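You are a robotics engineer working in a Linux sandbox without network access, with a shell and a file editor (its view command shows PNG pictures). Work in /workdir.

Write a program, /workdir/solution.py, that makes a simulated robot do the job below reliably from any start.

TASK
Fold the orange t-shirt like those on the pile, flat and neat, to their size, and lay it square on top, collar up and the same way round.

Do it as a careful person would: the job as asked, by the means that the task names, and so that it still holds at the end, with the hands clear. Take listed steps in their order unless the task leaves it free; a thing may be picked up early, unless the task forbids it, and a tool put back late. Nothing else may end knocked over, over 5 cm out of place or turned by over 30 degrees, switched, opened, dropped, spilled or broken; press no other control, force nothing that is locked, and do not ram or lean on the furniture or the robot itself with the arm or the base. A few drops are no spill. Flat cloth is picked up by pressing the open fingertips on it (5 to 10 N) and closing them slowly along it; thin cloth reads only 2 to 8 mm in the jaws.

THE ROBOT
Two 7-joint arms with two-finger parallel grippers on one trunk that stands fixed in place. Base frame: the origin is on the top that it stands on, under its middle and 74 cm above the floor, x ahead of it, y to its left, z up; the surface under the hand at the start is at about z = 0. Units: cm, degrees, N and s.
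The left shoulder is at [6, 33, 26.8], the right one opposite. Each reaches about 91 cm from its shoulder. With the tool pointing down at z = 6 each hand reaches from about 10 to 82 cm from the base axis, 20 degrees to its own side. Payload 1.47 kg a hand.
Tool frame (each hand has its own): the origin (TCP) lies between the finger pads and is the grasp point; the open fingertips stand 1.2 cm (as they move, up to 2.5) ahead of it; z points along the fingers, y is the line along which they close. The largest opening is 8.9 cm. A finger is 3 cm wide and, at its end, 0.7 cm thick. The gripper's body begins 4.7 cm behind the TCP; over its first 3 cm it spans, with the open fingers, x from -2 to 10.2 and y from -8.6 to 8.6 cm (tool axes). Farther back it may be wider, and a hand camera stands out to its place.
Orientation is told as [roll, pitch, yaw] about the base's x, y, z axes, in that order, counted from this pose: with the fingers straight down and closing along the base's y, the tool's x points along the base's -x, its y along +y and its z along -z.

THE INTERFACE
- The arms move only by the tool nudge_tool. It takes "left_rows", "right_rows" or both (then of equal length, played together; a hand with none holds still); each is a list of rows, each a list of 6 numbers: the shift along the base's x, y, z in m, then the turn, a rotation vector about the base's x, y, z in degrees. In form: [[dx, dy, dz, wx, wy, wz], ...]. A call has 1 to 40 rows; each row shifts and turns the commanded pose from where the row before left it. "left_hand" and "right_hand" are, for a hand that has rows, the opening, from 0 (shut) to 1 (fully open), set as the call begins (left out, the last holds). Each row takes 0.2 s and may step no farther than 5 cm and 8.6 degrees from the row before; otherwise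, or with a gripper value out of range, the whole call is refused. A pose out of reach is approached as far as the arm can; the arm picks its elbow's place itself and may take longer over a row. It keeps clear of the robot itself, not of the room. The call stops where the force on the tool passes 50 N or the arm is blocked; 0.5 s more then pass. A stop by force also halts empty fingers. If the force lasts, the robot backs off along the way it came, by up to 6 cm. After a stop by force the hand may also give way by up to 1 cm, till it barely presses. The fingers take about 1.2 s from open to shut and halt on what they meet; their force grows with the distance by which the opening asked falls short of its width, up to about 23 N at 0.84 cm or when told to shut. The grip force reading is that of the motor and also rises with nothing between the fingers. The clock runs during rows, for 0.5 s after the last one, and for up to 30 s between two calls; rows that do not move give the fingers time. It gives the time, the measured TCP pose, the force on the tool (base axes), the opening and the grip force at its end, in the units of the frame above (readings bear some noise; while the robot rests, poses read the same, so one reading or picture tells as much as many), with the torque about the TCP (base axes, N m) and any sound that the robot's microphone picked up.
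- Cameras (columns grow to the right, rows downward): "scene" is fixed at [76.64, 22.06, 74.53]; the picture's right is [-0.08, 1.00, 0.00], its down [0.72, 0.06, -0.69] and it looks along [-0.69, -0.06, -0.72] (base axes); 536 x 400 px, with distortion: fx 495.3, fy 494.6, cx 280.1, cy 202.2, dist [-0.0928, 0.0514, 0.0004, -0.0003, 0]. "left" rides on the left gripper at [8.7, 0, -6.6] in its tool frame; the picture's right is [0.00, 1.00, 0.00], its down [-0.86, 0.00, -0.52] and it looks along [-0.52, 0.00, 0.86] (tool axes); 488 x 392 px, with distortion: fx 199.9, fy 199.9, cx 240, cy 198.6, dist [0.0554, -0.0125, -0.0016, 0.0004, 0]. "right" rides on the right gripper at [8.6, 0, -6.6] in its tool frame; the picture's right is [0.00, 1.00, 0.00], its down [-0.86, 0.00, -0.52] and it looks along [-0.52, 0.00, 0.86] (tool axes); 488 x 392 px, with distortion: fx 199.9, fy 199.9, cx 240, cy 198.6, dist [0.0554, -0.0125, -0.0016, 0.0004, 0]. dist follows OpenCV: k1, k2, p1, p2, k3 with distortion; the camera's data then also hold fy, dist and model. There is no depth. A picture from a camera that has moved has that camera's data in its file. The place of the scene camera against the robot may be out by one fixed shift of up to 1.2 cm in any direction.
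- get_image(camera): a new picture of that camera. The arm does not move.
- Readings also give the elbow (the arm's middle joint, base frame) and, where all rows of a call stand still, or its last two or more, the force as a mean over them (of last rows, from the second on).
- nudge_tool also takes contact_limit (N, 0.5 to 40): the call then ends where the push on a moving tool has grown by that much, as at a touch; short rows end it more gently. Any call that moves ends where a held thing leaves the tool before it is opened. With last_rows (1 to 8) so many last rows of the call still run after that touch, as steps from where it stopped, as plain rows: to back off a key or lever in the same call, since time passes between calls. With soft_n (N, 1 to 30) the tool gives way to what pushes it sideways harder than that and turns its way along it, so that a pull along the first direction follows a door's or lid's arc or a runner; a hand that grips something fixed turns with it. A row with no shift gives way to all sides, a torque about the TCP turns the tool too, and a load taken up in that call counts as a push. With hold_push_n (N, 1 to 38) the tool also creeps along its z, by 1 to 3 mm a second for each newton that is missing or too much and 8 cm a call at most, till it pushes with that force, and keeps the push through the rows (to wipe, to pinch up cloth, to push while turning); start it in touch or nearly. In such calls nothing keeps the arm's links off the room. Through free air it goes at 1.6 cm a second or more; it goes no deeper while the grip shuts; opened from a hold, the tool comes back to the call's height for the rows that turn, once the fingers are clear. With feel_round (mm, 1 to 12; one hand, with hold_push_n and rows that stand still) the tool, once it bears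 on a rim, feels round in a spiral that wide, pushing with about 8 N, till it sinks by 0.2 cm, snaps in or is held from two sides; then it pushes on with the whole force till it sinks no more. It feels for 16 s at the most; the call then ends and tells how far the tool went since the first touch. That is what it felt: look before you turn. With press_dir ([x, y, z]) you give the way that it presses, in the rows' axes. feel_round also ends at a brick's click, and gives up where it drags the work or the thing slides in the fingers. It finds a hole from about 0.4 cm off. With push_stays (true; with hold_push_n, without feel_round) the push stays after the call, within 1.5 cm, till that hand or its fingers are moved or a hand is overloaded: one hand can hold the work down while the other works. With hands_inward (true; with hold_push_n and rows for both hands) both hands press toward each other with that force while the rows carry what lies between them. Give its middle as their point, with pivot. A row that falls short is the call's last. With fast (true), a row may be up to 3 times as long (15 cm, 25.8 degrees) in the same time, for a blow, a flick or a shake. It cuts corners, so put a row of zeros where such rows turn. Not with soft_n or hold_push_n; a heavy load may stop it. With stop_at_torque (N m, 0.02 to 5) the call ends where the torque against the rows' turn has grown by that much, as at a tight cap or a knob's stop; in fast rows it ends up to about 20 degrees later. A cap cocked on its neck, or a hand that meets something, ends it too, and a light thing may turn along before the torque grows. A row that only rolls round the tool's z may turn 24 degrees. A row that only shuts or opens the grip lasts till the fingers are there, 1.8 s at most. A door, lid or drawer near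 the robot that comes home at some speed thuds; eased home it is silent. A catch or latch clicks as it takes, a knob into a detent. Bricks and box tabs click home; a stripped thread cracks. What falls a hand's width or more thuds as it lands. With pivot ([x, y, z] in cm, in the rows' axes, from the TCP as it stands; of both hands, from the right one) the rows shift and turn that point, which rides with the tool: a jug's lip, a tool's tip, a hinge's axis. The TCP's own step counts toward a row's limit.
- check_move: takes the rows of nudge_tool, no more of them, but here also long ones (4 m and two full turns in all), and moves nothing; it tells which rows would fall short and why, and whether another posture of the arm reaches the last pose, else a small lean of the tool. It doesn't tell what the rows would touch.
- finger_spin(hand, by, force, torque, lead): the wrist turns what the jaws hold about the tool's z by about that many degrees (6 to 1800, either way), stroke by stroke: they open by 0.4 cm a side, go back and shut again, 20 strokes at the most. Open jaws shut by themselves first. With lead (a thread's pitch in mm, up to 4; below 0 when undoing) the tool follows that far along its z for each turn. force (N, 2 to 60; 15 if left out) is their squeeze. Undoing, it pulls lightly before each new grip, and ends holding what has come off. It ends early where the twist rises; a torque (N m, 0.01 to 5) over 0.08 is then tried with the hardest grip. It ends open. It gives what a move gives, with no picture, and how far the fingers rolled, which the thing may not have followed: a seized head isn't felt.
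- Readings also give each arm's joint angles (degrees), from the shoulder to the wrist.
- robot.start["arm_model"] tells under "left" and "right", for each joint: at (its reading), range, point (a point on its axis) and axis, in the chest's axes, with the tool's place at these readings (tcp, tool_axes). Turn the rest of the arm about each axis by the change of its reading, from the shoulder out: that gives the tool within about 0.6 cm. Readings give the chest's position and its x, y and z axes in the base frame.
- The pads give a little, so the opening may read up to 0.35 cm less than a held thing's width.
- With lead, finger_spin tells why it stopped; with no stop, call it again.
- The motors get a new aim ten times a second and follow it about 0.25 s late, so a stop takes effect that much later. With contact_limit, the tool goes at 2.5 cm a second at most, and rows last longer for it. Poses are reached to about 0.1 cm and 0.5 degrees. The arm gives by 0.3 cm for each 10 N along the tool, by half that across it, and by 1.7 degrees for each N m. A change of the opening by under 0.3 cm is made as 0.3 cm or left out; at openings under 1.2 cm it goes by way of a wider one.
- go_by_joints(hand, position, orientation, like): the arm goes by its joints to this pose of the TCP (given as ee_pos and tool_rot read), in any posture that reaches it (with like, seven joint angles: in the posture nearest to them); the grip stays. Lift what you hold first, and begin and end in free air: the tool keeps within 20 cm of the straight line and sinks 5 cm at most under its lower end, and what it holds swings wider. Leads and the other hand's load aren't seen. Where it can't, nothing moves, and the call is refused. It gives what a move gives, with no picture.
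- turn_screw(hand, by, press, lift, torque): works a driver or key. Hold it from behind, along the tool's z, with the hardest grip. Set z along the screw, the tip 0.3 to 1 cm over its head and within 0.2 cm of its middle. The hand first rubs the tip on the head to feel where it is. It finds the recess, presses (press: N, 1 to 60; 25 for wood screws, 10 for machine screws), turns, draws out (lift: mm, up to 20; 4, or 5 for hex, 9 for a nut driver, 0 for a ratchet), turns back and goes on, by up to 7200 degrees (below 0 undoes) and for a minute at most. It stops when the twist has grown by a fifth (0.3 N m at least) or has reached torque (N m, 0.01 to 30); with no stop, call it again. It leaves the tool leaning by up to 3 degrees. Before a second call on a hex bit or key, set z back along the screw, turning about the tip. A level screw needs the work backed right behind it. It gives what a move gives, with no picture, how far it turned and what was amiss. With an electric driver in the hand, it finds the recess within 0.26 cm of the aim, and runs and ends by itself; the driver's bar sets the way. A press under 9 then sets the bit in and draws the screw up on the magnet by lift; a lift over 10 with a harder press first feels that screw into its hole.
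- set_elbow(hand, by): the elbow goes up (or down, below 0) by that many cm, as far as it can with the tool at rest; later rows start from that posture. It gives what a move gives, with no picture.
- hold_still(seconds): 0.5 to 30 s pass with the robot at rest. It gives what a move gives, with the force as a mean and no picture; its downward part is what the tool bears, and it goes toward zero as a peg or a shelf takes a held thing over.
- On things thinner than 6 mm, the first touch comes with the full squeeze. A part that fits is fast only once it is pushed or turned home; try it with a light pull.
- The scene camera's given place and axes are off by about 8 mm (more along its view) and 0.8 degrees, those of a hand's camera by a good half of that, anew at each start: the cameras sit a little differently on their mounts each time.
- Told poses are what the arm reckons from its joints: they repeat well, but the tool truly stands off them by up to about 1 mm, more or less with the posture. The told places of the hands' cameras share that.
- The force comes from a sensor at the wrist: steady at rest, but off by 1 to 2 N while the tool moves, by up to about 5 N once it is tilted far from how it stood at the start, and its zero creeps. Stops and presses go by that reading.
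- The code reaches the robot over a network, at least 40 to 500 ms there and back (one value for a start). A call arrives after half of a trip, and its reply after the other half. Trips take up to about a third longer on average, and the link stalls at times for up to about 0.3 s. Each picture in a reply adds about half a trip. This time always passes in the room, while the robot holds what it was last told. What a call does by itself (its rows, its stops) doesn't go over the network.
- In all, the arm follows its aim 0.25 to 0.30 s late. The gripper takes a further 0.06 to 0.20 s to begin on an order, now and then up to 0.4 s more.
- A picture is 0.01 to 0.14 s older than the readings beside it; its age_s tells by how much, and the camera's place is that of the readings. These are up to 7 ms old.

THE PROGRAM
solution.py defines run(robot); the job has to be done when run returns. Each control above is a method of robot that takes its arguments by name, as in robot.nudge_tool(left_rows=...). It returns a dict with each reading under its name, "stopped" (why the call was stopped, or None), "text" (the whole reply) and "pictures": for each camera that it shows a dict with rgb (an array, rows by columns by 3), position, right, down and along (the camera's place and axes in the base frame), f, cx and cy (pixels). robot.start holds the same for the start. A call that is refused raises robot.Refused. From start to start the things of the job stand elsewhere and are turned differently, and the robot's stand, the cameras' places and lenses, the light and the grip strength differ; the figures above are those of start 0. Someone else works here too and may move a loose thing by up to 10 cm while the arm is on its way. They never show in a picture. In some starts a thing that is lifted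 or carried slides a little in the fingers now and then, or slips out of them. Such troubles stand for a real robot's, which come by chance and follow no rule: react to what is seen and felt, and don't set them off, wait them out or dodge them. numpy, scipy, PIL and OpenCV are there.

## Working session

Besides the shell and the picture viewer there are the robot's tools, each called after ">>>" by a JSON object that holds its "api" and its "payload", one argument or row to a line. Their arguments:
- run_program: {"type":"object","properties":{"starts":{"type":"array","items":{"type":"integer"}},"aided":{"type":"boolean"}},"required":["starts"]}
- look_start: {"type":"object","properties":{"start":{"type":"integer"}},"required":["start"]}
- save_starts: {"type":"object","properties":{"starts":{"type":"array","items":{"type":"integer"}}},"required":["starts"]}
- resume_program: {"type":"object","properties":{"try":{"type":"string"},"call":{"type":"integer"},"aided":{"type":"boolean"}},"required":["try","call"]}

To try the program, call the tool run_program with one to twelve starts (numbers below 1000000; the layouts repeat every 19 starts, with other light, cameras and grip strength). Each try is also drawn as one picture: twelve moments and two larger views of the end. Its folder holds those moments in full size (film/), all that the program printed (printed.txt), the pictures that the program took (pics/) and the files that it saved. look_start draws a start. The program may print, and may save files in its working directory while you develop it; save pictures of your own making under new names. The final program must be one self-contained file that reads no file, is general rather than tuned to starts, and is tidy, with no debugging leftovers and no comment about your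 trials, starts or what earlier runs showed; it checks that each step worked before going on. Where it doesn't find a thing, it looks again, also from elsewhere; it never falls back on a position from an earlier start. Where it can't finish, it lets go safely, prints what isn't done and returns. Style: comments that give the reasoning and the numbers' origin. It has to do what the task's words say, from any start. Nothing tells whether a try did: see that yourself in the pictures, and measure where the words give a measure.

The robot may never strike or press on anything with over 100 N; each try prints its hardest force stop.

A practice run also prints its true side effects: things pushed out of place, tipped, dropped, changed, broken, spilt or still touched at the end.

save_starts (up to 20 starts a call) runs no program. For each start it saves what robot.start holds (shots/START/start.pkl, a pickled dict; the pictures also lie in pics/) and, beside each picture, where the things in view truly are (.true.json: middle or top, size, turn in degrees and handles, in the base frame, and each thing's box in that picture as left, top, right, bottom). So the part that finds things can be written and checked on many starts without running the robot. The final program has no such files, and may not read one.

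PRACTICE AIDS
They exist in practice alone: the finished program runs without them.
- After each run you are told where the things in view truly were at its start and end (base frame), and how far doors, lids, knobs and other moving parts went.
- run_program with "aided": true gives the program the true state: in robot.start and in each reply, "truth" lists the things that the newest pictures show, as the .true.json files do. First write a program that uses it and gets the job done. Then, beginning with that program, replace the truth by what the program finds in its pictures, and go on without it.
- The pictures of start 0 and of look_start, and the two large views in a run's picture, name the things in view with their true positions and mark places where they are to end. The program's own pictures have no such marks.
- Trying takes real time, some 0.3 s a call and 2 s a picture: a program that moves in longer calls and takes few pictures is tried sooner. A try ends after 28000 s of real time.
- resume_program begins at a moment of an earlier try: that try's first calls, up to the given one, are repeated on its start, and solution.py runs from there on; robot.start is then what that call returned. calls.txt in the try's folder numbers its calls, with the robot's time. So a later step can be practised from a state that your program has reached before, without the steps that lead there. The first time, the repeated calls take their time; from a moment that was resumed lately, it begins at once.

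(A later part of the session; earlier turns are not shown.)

View /workdir/tmp/m0.png

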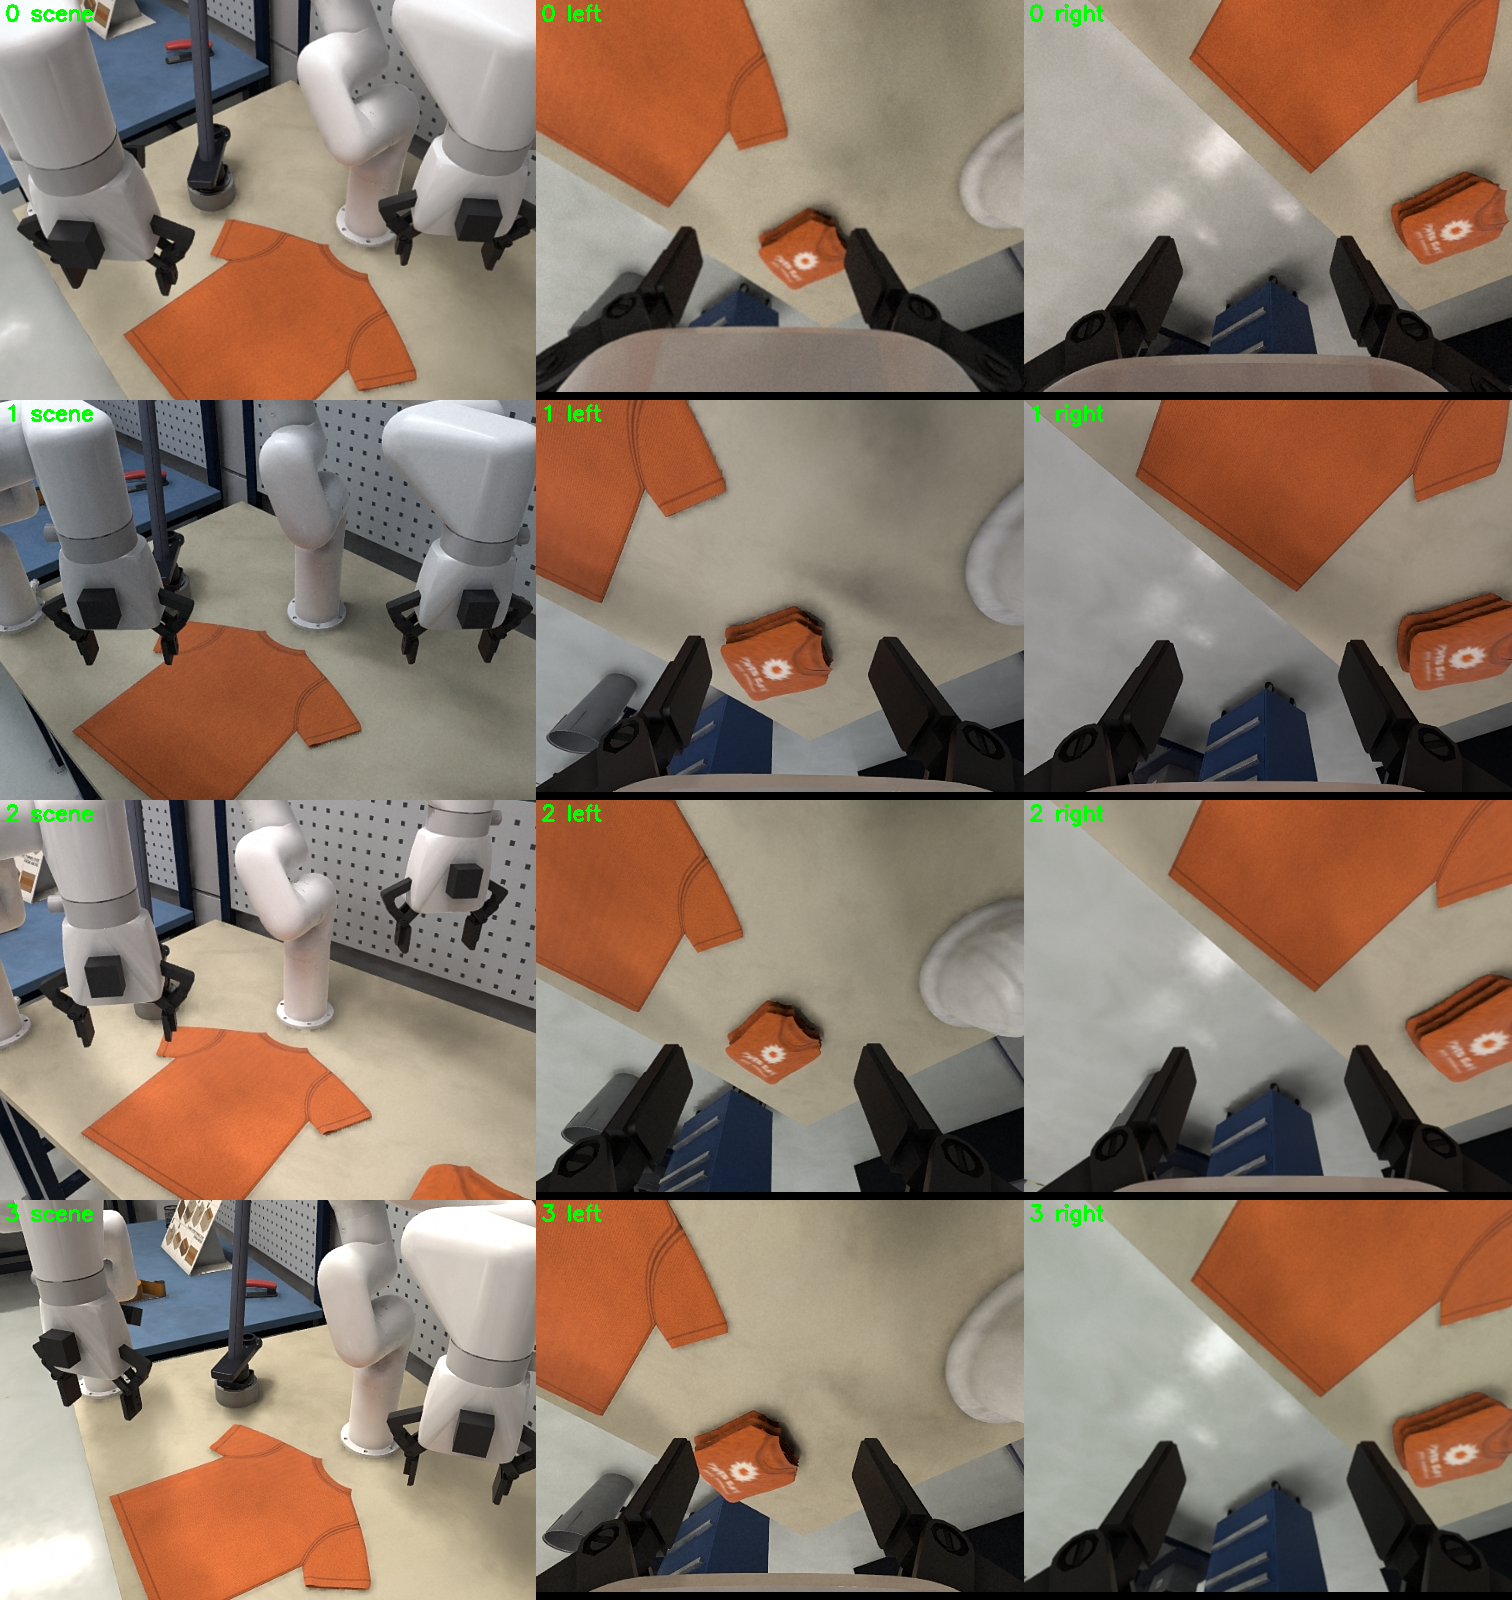

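View /workdir/tmp/m4.png

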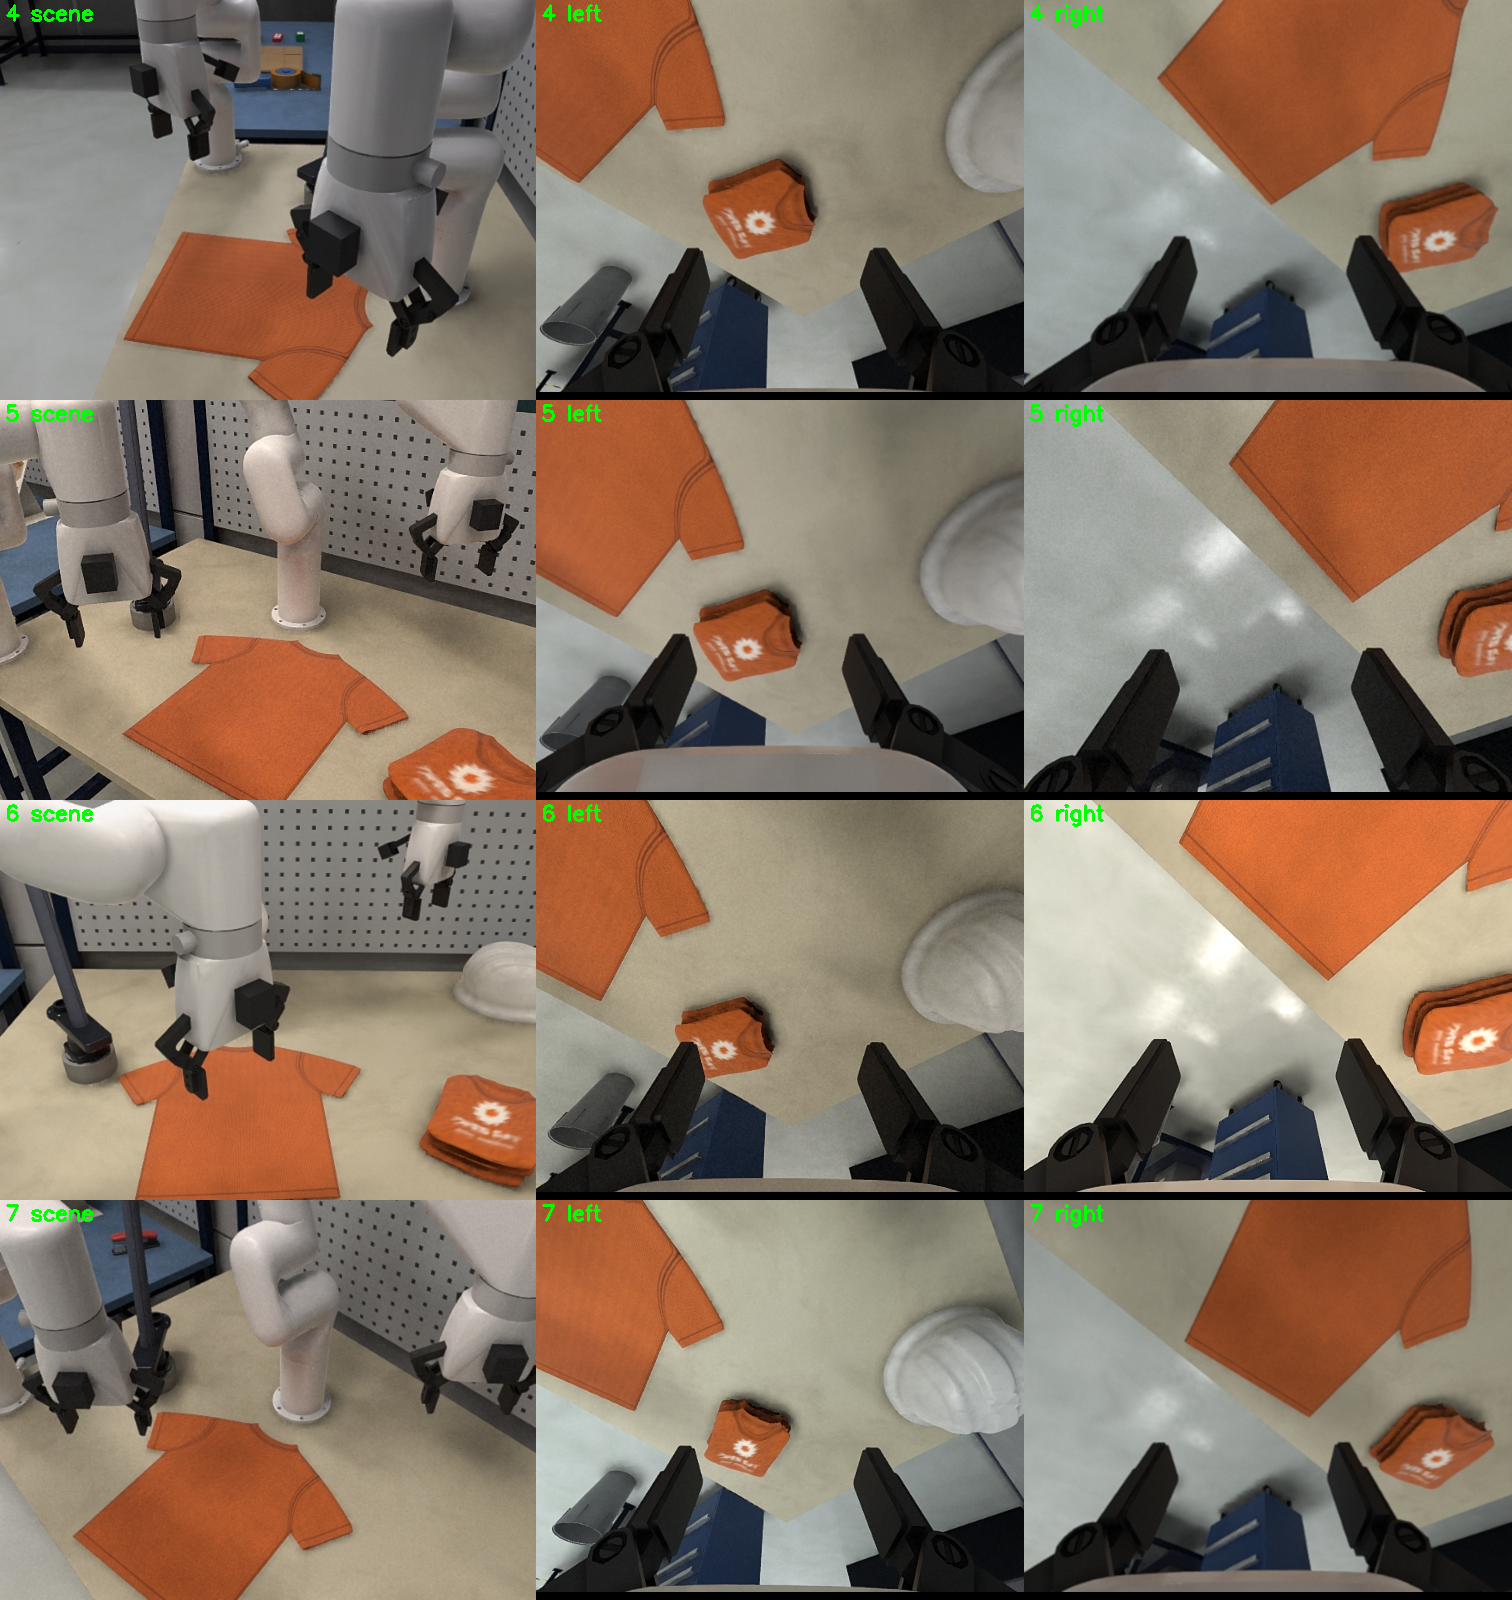

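View /workdir/tmp/m12.png

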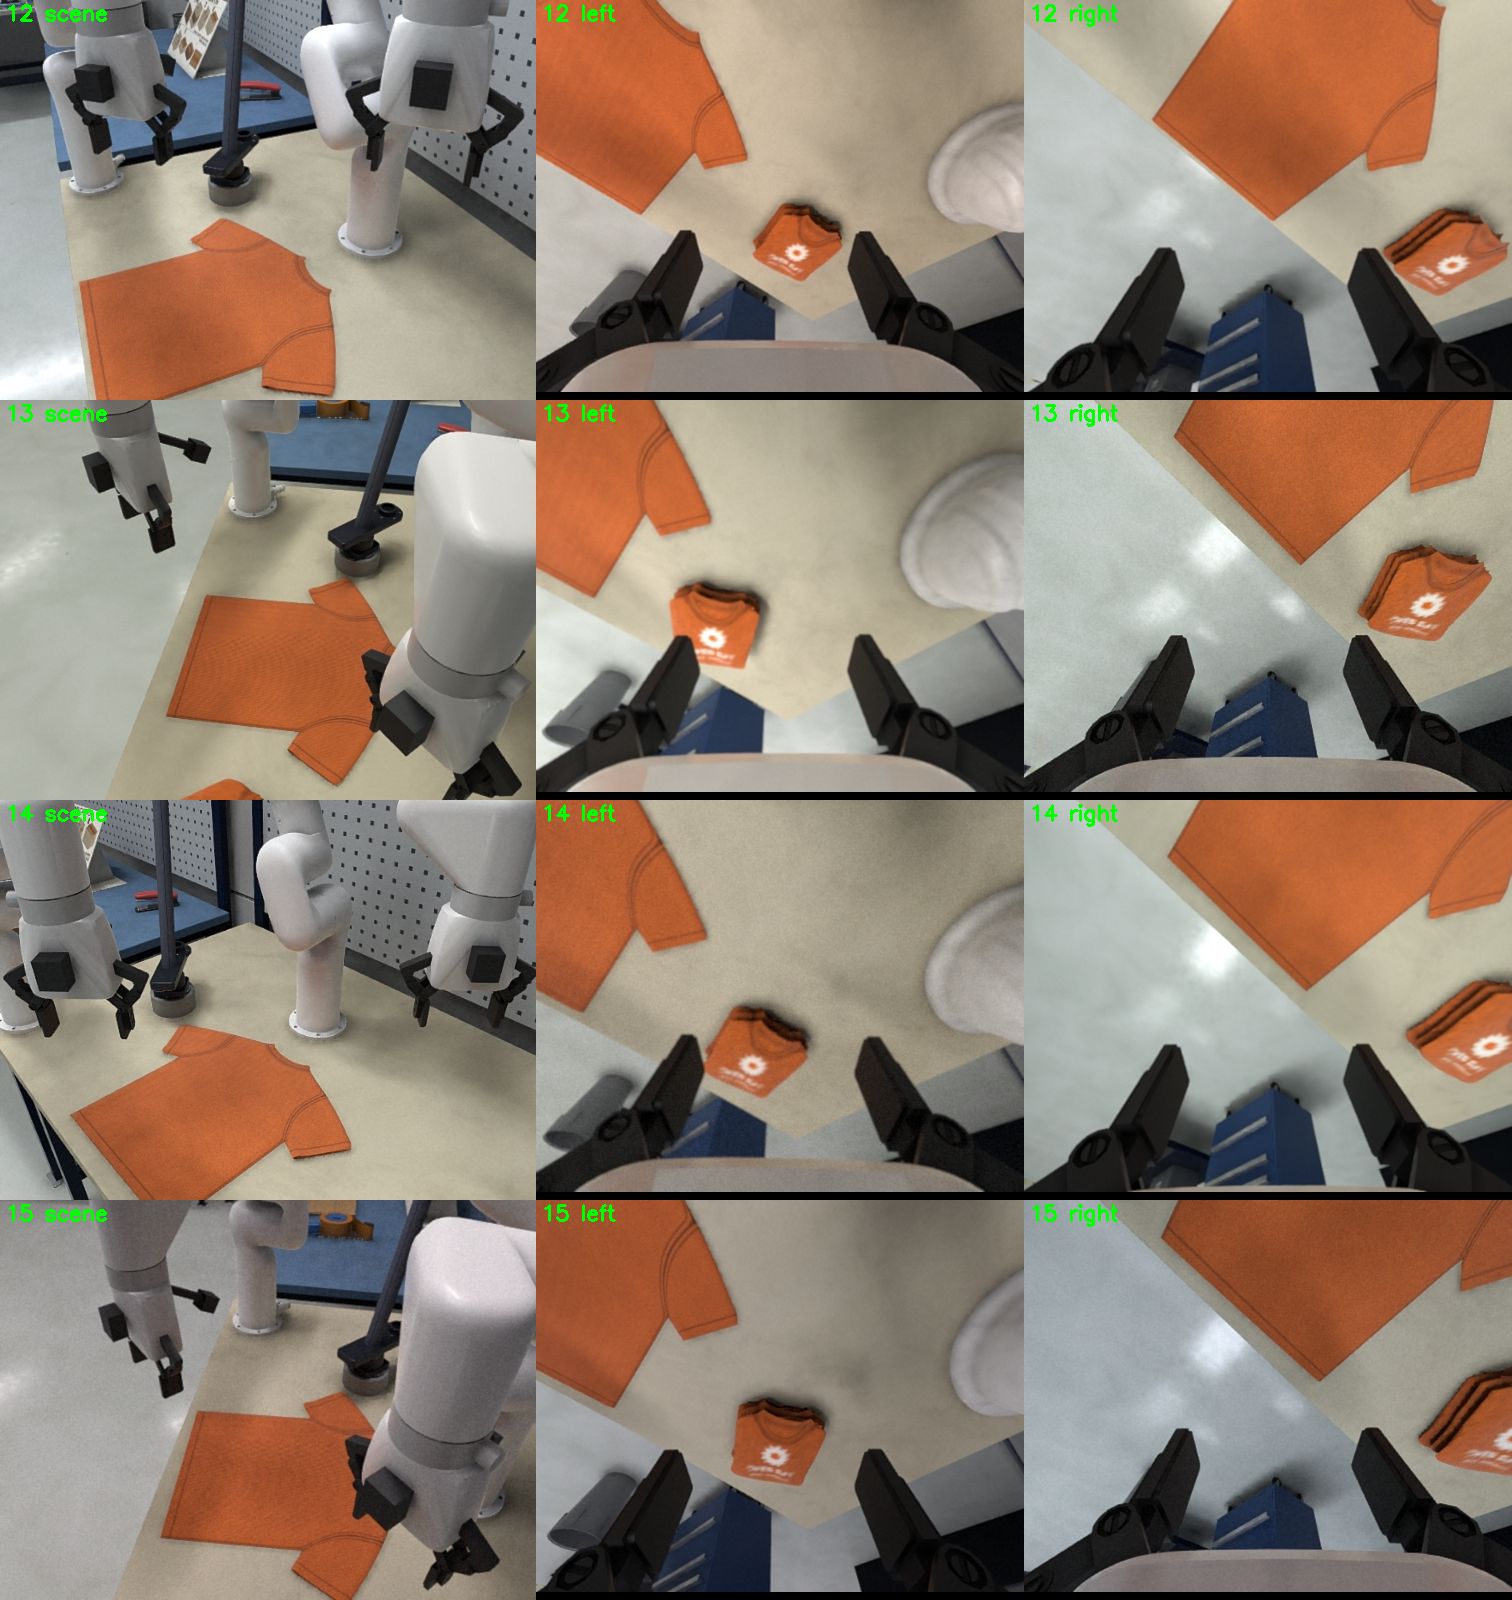

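```bash
cd /workdir; mkdir -p dev; cat > dev/lib0.py <<'EOF'
import time, pickle
import numpy as np, cv2
from scipy.spatial.transform import Rotation as Rot

DOWN = np.array([[-1.,0,0],[0,1,0],[0,0,-1]])
def rot_of(rpy): return Rot.from_euler('xyz', rpy, degrees=True)
def yawrot(yaw, pitch=0, roll=0): return Rot.from_euler('xyz',[roll,pitch,yaw],degrees=True)
H=('left','right')
class Bot:
    def __init__(s, robot):
        s.r=robot; s.last=robot.start; s.n=0; s.t0=time.time(); s.sync()
    def sync(s):
        s.p={h:np.array(s.last[h+'_ee_pos'],float) for h in H}
        s.R={h:rot_of(s.last[h+'_tool_rot']) for h in H}
    def log(s,tag):
        d=s.last
        print(f"[{tag}] t={d['time_s']} real={time.time()-s.t0:.0f} stop={d.get('stopped')}")
        for h in H:
            print('   ',h[0],d[h+'_ee_pos'],d[h+'_tool_rot'],'F',d[h+'_force'],'w',d[h+'_width'],'g',d[h+'_grasp_force'],'q',d[h+'_joint angles'])
    def path(s, tag, left=None, right=None, grip={}, **kw):
        """left/right: lists of (pos, Rot) one for each row"""
        P={'left':left,'right':right}; rows={}
        for h in H:
            if P[h] is None: continue
            p,R=s.p[h],s.R[h]; rr=[]
            for q,Q in P[h]:
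                q=np.array(q,float)
                rr.append([float(x) for x in np.r_[(q-p)/100,(Q*R.inv()).as_rotvec(degrees=True)]]); p,R=q,Q
            rows[h]=rr
        n=max(len(r) for r in rows.values())
        for h in rows: rows[h]+= [[0.]*6]*(n-len(rows[h]))
        for i in range(0,n,40):
            a={h+'_rows':rows[h][i:i+40] for h in rows}
            a.update({h+'_hand':grip[h] for h in grip})
            s.last=s.r.nudge_tool(**a,**kw); s.n+=1
            if s.last['stopped']: break
        s.sync(); s.log(f'{s.n} {tag}')
        return s.last
    def line(s,h,way,step=4.0,astep=8.0,n=None):
        p,R=s.p[h],s.R[h]; out=[]
        for q,Q in way:
            q=np.array(q,float); Q=R if Q is None else Q
            rv=(Q*R.inv()).as_rotvec(degrees=True)
            m=n or max(1,int(np.ceil(max(np.linalg.norm(q-p)/step,np.linalg.norm(rv)/astep))))
            for i in range(1,m+1): out.append((p+(q-p)*i/m,Rot.from_rotvec(rv*i/m,degrees=True)*R))
            p,R=q,Q
        return out
    def go(s,tag,left=None,right=None,step=4.0,astep=8.0,**kw):
        return s.path(tag,left and s.line('left',left,step,astep),right and s.line('right',right,step,astep),**kw)
    def still(s,tag,hands,n,**kw):
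        return s.path(tag,**{h:[(s.p[h],s.R[h])]*n for h in hands},**kw)
    def pic(s,cam):
        d=s.r.get_image(camera=cam); s.n+=1
        print(f'[{s.n} pic {cam}] real={time.time()-s.t0:.0f}', [t for t in d.get('truth',[]) if t['name']=='orange t-shirt'] if isinstance(d.get('truth',[]),list) else d.get('truth'))
        return d['pictures'][cam]
EOF
cat > dev/e1.py <<'EOF'
def run(robot):
    b=Bot(robot)
    print(robot.start.keys()); print(robot.start['truth'])
    b.go('look',left=[([60,42,32],yawrot(0,31))],right=[([33,10,42],yawrot(0,31))])
    print(b.last['text']); print(b.last.keys(), b.last['pictures'].keys())
    b.pic('left'); b.pic('right')
    hem=np.array([45.25,2.3,0]); u=np.array([-0.744,0.668,0]); v=np.array([0.668,0.744,0]); z=np.array([0,0,1.])
    P=lambda a,c,h: hem+a*u+c*v+h*z
    ang=np.degrees(np.arctan2(v[1],v[0]))
    # fingers close along v
    b.go('above',left=[(P(29,19,20),yawrot(ang-90)),(P(29,19,4),None)],right=[(P(3,13,20),yawrot(ang-90)),(P(3,13,4),None)],grip={'left':0.45,'right':0.45})
    b.still('press',H,10,hold_push_n=7)
    print(b.last['text'])
    b.pic('left'); b.pic('right'); b.pic('scene')
    b.still('shut',H,10,hold_push_n=7,grip={'left':0,'right':0})
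    print(b.last['text'])
    b.pic('left'); b.pic('right'); b.pic('scene')
    b.go('lift',left=[(P(29,16,10),None)],right=[(P(3,12,6),None)],step=1.5)
    b.pic('left'); b.pic('right'); b.pic('scene')
EOF
cat dev/lib0.py dev/e1.py > solution.py
```

```text
(no output)
```

>>> {"api": "run_program", "payload": {
  "starts": [0],
  "aided": true
}}

```text
start 0: the program ran to its end; ended at 24 s after 16 calls; force stops 0; side effects: od tee is still touched; picture: runs/003_start0/film.png
truly, at the start (base frame, cm): orange t-shirt middle [30.0, 15.9, 0.2], its own corners (two of the hem, then the upper outer ends) [[55.3, 13.5, 0.2], [35.2, -8.9, 0.3], [7.1, 5.6, 0.3], [37.8, 39.8, 0.3]], the middle of its top edge [16.6, 28.0, 0.2], 100% lying open; folded orange t-shirt middle [65.9, 45.1, 5.1], turned 34.0 degrees; folded orange t-shirt middle [65.8, 45.6, 3.0], turned 35.0 degrees; folded orange t-shirt middle [65.8, 44.7, 1.0], turned 33.0 degrees
truly, at the end (base frame, cm): orange t-shirt middle [31.1, 16.7, 1.2], its own corners (two of the hem, then the upper outer ends) [[53.3, 11.8, 3.9], [37.0, -7.6, 0.3], [8.7, 6.5, 0.2], [34.0, 35.8, 5.6]], the middle of its top edge [18.1, 28.9, 0.2], 94% lying open; folded orange t-shirt middle [65.9, 45.1, 5.1], turned 34.0 degrees; folded orange t-shirt middle [65.8, 45.6, 3.0], turned 35.0 degrees; folded orange t-shirt middle [65.8, 44.7, 1.0], turned 33.0 degrees
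0.1, 75.7, 0.4, 53.9, -92.6]
right_elbow: [24.11, -14.39, 41.41]
left joints allow a turn about the tool's z of: [310.0, -40.0]
right joints allow a turn about the tool's z of: [290.0, -100.0]
chest position: [-0.0, -0.01, 26.81]
chest axes: [[1.0, 0.0, 0.0002], [0.0, 1.0, 0.0001], [-0.0002, -0.0001, 1.0]]
[10 pic left] real=70 [{'name': 'orange t-shirt', 'centre': [31.4, 17.0, 0.3], 'corners': [[54.3, 12.6, 0.2], [33.0, 38.8, 0.3], [8.7, 6.5, 0.2], [36.9, -7.6, 0.3]], 'top_z': 2.2, 'own_corners': [[54.2, 12.8, 1.2], [36.9, -7.6, 0.3], [8.7, 6.5, 0.2], [36.5, 38.2, 0.1]], 'lies_open': 1.0, 'neck': [18.1, 28.9, 0.2]}]
[11 pic right] real=73 [{'name': 'orange t-shirt', 'centre': [31.4, 17.0, 0.3], 'corners': [[54.3, 12.6, 0.2], [33.0, 38.8, 0.3], [8.7, 6.5, 0.2], [36.9, -7.6, 0.3]], 'top_z': 2.2, 'own_corners': [[54.2, 12.8, 1.2], [36.9, -7.6, 0.3], [8.7, 6.5, 0.2], [36.5, 38.2, 0.1]], 'lies_open': 1.0, 'neck': [18.1, 28.9, 0.2]}]
[12 pic scene] real=76 [{'name': 'orange t-shirt', 'centre': [31.4, 17.0, 0.3], 'corners': [[54.3, 12.6, 0.2], [33.0, 38.8, 0.3], [8.7, 6.5, 0.2], [36.9, -7.6, 0.3]], 'top_z': 2.2, 'own_corners': [[54.2, 12.8, 1.2], [36.9, -7.6, 0.3], [8.7, 6.5, 0.2], [36.5, 38.2, 0.1]], 'lies_open': 1.0, 'neck': [18.1, 28.9, 0.2]}]
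[13 lift] t=23.1 real=99 stop=None
    l [34.17, 33.61, 9.58] [-0.2, 0.1, -41.9] F [0.5, -0.1, 0.0] w 0.4 g 7.6 q [-9.7, -24.4, 9.5, 164.3, 6.1, 40.2, 132.4]
    r [50.9, 13.18, 5.41] [-0.3, 0.2, -41.9] F [-0.1, 0.3, 0.0] w 0.36 g 22.8 q [45.6, 45.3, 0.2, 80.1, 0.1, 54.9, -92.5]
[14 pic left] real=102 [{'name': 'orange t-shirt', 'centre': [31.1, 16.7, 1.2], 'corners': [[53.4, 11.5, 2.9], [29.4, 36.6, 4.6], [8.7, 6.5, 0.2], [37.0, -7.6, 0.3]], 'top_z': 8.3, 'own_corners': [[53.3, 11.8, 3.9], [37.0, -7.6, 0.3], [8.7, 6.5, 0.2], [34.0, 35.8, 5.6]], 'lies_open': 0.94, 'neck': [18.1, 28.9, 0.2]}]
[15 pic right] real=106 [{'name': 'orange t-shirt', 'centre': [31.1, 16.7, 1.2], 'corners': [[53.4, 11.5, 2.9], [29.4, 36.6, 4.6], [8.7, 6.5, 0.2], [37.0, -7.6, 0.3]], 'top_z': 8.3, 'own_corners': [[53.3, 11.8, 3.9], [37.0, -7.6, 0.3], [8.7, 6.5, 0.2], [34.0, 35.8, 5.6]], 'lies_open': 0.94, 'neck': [18.1, 28.9, 0.2]}]
[16 pic scene] real=110 [{'name': 'orange t-shirt', 'centre': [31.1, 16.7, 1.2], 'corners': [[53.4, 11.5, 2.9], [29.4, 36.6, 4.6], [8.7, 6.5, 0.2], [37.0, -7.6, 0.3]], 'top_z': 8.3, 'own_corners': [[53.3, 11.8, 3.9], [37.0, -7.6, 0.3], [8.7, 6.5, 0.2], [34.0, 35.8, 5.6]], 'lies_open': 0.94, 'neck': [18.1, 28.9, 0.2]}]
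```

```bash
cd /workdir; ls runs/003_start0 runs/003_start0/*/; cat runs/003_start0/calls.txt | cut -c1-200; grep -v "pic " runs/003_start0/printed.txt | cut -c1-220 | head -100
```

```text
runs/003_start0:
calls.txt
film
film.png
pics
printed.txt
solution.py

runs/003_start0/film/:
00_0s.png
01_7s.png
02_7s.png
03_11s.png
04_11s.png
05_19s.png
06_19s.png
07_20s.png
08_20s.png
09_24s.png
10_24s.png
11_24s.png

runs/003_start0/pics/:
000_left.json
000_left.png
000_right.json
000_right.png
000_scene.json
000_scene.png
002_left.json
002_left.png
003_right.json
003_right.png
007_left.json
007_left.png
008_right.json
008_right.png
009_scene.json
009_scene.png
012_left.json
012_left.png
013_right.json
013_right.png
014_scene.json
014_scene.png
016_left.json
016_left.png
017_right.json
017_right.png
018_scene.json
018_scene.png
1 2.3 s nudge_tool
2 2.6 s get_image
3 3.0 s get_image
4 7.4 s nudge_tool
5 10.2 s nudge_tool
6 10.5 s get_image
7 10.9 s get_image
8 11.3 s get_image
9 19.1 s nudge_tool
10 19.3 s get_image
11 19.8 s get_image
12 20.2 s get_image
13 23.1 s nudge_tool
14 23.4 s get_image
15 23.8 s get_image
16 24.2 s get_image
dict_keys(['stopped', 'text', 'time_s', 'left_ee_pos', 'left_tool_rot', 'left_force', 'left_torque', 'left_width', 'left_grasp_force', 'left_joint angles', 'left_elbow', 'right_ee_pos', 'right_tool_rot', 'right_force', '
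[{'name': 'orange t-shirt', 'centre': [30.0, 15.9, 0.2], 'corners': [[55.3, 13.5, 0.2], [37.8, 39.8, 0.3], [7.1, 5.6, 0.3], [35.2, -8.9, 0.3]], 'top_z': 0.8, 'own_corners': [[55.3, 13.5, 0.2], [35.2, -8.9, 0.3], [7.1, 5.
[1 look] t=2.3 real=2 stop=None
    l [57.89, 41.58, 31.88] [0.0, 27.9, 0.0] F [0.0, 0.3, 0.2] w 8.88 g 0.0 q [-10.4, 49.8, 11.1, 27.0, -11.9, 131.2, 173.2]
    r [33.03, 9.98, 42.1] [0.3, 30.8, 0.1] F [0.2, 0.3, 0.2] w 8.88 g 0.0 q [38.9, 34.2, 14.4, 40.2, 19.5, 124.3, -119.2]
time_s: 2.3
left_ee_pos: [57.89, 41.58, 31.88]
left_tool_rot: [0.0, 27.9, 0.0]
left_force: [0.0, 0.3, 0.2]
left_torque: [-0.04, -0.01, 0.02]
left_width: 8.88
left_grasp_force: 0.0
left_joint angles: [-10.4, 49.8, 11.1, 27.0, -11.9, 131.2, 173.2]
left_elbow: [31.51, 36.6, 41.8]
left hand out of reach, approached as far as the arm can: row 6 (row 6: joint 7 at its end (1 is at the shoulder); short by 2.2 cm and 3.0 degrees)
right_ee_pos: [33.03, 9.98, 42.1]
right_tool_rot: [0.3, 30.8, 0.1]
right_force: [0.2, 0.3, 0.2]
right_torque: [-0.04, 0.01, 0.02]
right_width: 8.88
right_grasp_force: 0.0
right_joint angles: [38.9, 34.2, 14.4, 40.2, 19.5, 124.3, -119.2]
right_elbow: [21.31, -18.99, 48.21]
left joints allow a turn about the tool's z of: [350.0, 0.0]
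right joints allow a turn about the tool's z of: [300.0, -60.0]
chest position: [-0.0, -0.01, 26.81]
chest axes: [[1.0, -0.0001, 0.0], [0.0001, 1.0, 0.0], [0.0, 0.0, 1.0]]
dict_keys(['stopped', 'text', 'time_s', 'left_ee_pos', 'left_tool_rot', 'left_force', 'left_torque', 'left_width', 'left_grasp_force', 'left_joint angles', 'left_elbow', 'left hand out of reach, approached as far as the 
[4 above] t=7.4 real=6 stop=None
    l [36.31, 35.83, 4.01] [-0.1, 0.1, -42.1] F [0.2, 0.0, 0.2] w 3.96 g 0.2 q [-12.9, -7.4, 8.1, 162.5, 2.5, 25.0, 130.8]
    r [51.64, 14.01, 4.08] [-0.3, 0.2, -41.9] F [0.2, 0.0, 0.1] w 3.99 g 0.1 q [46.0, 48.9, -0.3, 76.1, 0.6, 55.3, -92.7]
[5 press] t=10.2 real=16 stop=None
    l [36.45, 35.85, 2.64] [0.0, 0.0, -42.0] F [-2.8, 0.4, 8.4] w 4.03 g 1.5 q [-13.3, -3.9, 8.3, 162.4, 1.5, 21.5, 131.6]
    r [51.73, 14.13, 2.62] [-0.3, 0.2, -41.9] F [-1.0, -0.7, 6.9] w 4.09 g 1.7 q [45.9, 50.7, -0.1, 75.5, 0.4, 54.1, -92.6]
time_s: 10.2
left_ee_pos: [36.45, 35.85, 2.64]
left_tool_rot: [0.0, 0.0, -42.0]
left_force: [-2.8, 0.4, 8.4]
left_mean force: [-1.11, 0.49, 4.4]
left_torque: [-0.02, 0.03, 0.0]
left_width: 4.03
left_grasp_force: 1.5
left_joint angles: [-13.3, -3.9, 8.3, 162.4, 1.5, 21.5, 131.6]
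left_elbow: [9.3, 33.0, 56.38]
right_ee_pos: [51.73, 14.13, 2.62]
right_tool_rot: [-0.3, 0.2, -41.9]
right_force: [-1.0, -0.7, 6.9]
right_mean force: [-0.49, -0.45, 3.68]
right_torque: [-0.19, 0.15, 0.0]
right_width: 4.09
right_grasp_force: 1.7
right_joint angles: [45.9, 50.7, -0.1, 75.5, 0.4, 54.1, -92.6]
right_elbow: [24.08, -14.3, 41.3]
left joints allow a turn about the tool's z of: [310.0, -40.0]
right joints allow a turn about the tool's z of: [290.0, -100.0]
chest position: [-0.0, -0.01, 26.81]
chest axes: [[1.0, 0.0, 0.0002], [0.0, 1.0, 0.0001], [-0.0002, -0.0001, 1.0]]
[9 shut] t=19.1 real=67 stop=None
    l [36.5, 35.81, 2.73] [0.0, 0.0, -41.9] F [0.1, 0.7, 6.8] w 0.4 g 8.2 q [-13.2, -4.0, 8.3, 162.4, 1.6, 21.6, 131.7]
    r [51.79, 14.14, 2.71] [-0.1, 0.2, -41.9] F [-1.3, -1.3, 6.8] w 0.36 g 22.6 q [45.8, 50.5, -0.1, 75.7, 0.4, 53.9, -92.6]
time_s: 19.1
left_ee_pos: [36.5, 35.81, 2.73]
left_tool_rot: [0.0, 0.0, -41.9]
left_force: [0.1, 0.7, 6.8]
left_mean force: [0.0, 0.67, 6.8]
left_torque: [-0.1, 0.03, 0.0]
left_width: 0.4
left_grasp_force: 8.2
left_joint angles: [-13.2, -4.0, 8.3, 162.4, 1.6, 21.6, 131.7]
left_elbow: [9.2, 32.99, 56.4]
right_ee_pos: [51.79, 14.14, 2.71]
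right_tool_rot: [-0.1, 0.2, -41.9]
right_force: [-1.3, -1.3, 6.8]
right_mean force: [-1.33, -1.25, 6.95]
right_torque: [-0.06, 0.08, 0.0]
right_width: 0.36
right_grasp_force: 22.6
right_joint angles: [45.8, 50.5, -0.1, 75.7, 0.4, 53.9, -92.6]
right_elbow: [24.11, -14.39, 41.41]
left joints allow a turn about the tool's z of: [310.0, -40.0]
right joints allow a turn about the tool's z of: [290.0, -100.0]
chest position: [-0.0, -0.01, 26.81]
chest axes: [[1.0, 0.0, 0.0002], [0.0, 1.0, 0.0001], [-0.0002, -0.0001, 1.0]]
[13 lift] t=23.1 real=99 stop=None
    l [34.17, 33.61, 9.58] [-0.2, 0.1, -41.9] F [0.5, -0.1, 0.0] w 0.4 g 7.6 q [-9.7, -24.4, 9.5, 164.3, 6.1, 40.2, 132.4]
    r [50.9, 13.18, 5.41] [-0.3, 0.2, -41.9] F [-0.1, 0.3, 0.0] w 0.36 g 22.8 q [45.6, 45.3, 0.2, 80.1, 0.1, 54.9, -92.5]
```

View /workdir/runs/003_start0/film.png

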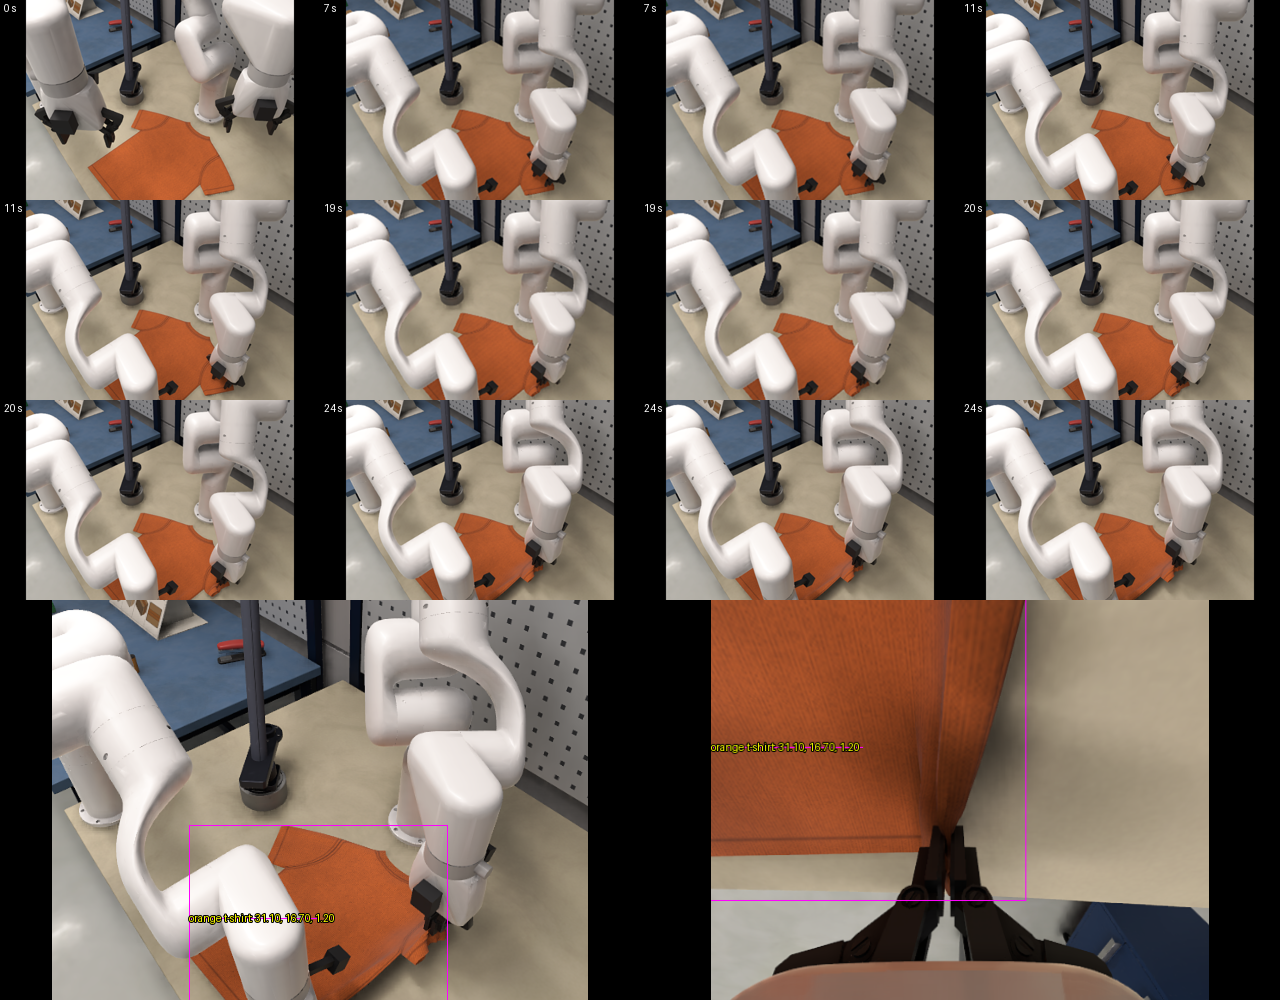

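```bash
cd /workdir; cat > dev/mont.py <<'EOF'
import sys, cv2, numpy as np, glob, os
out=sys.argv[1]; cols=int(sys.argv[2]); sc=float(sys.argv[3]); fs=sys.argv[4:]
ims=[]
for f in fs:
    im=cv2.imread(f); im=cv2.resize(im,None,fx=sc,fy=sc,interpolation=cv2.INTER_AREA if sc<1 else cv2.INTER_CUBIC)
    cv2.putText(im,os.path.basename(f)[:-4],(3,14),0,0.5,(0,255,0),1); ims.append(im)
h=max(i.shape[0] for i in ims); w=max(i.shape[1] for i in ims)
ims=[cv2.copyMakeBorder(i,0,h-i.shape[0],0,w-i.shape[1],0) for i in ims]
while len(ims)%cols: ims.append(np.zeros_like(ims[0]))
cv2.imwrite(out,np.vstack([np.hstack(ims[i:i+cols]) for i in range(0,len(ims),cols)]))
EOF
P=runs/003_start0/pics; python3 dev/mont.py tmp/a.png 3 1 $P/002_left.png $P/007_left.png $P/012_left.png $P/003_right.png $P/008_right.png $P/013_right.png $P/016_left.png $P/017_right.png $P/018_scene.png
```

```text
(no output)
```

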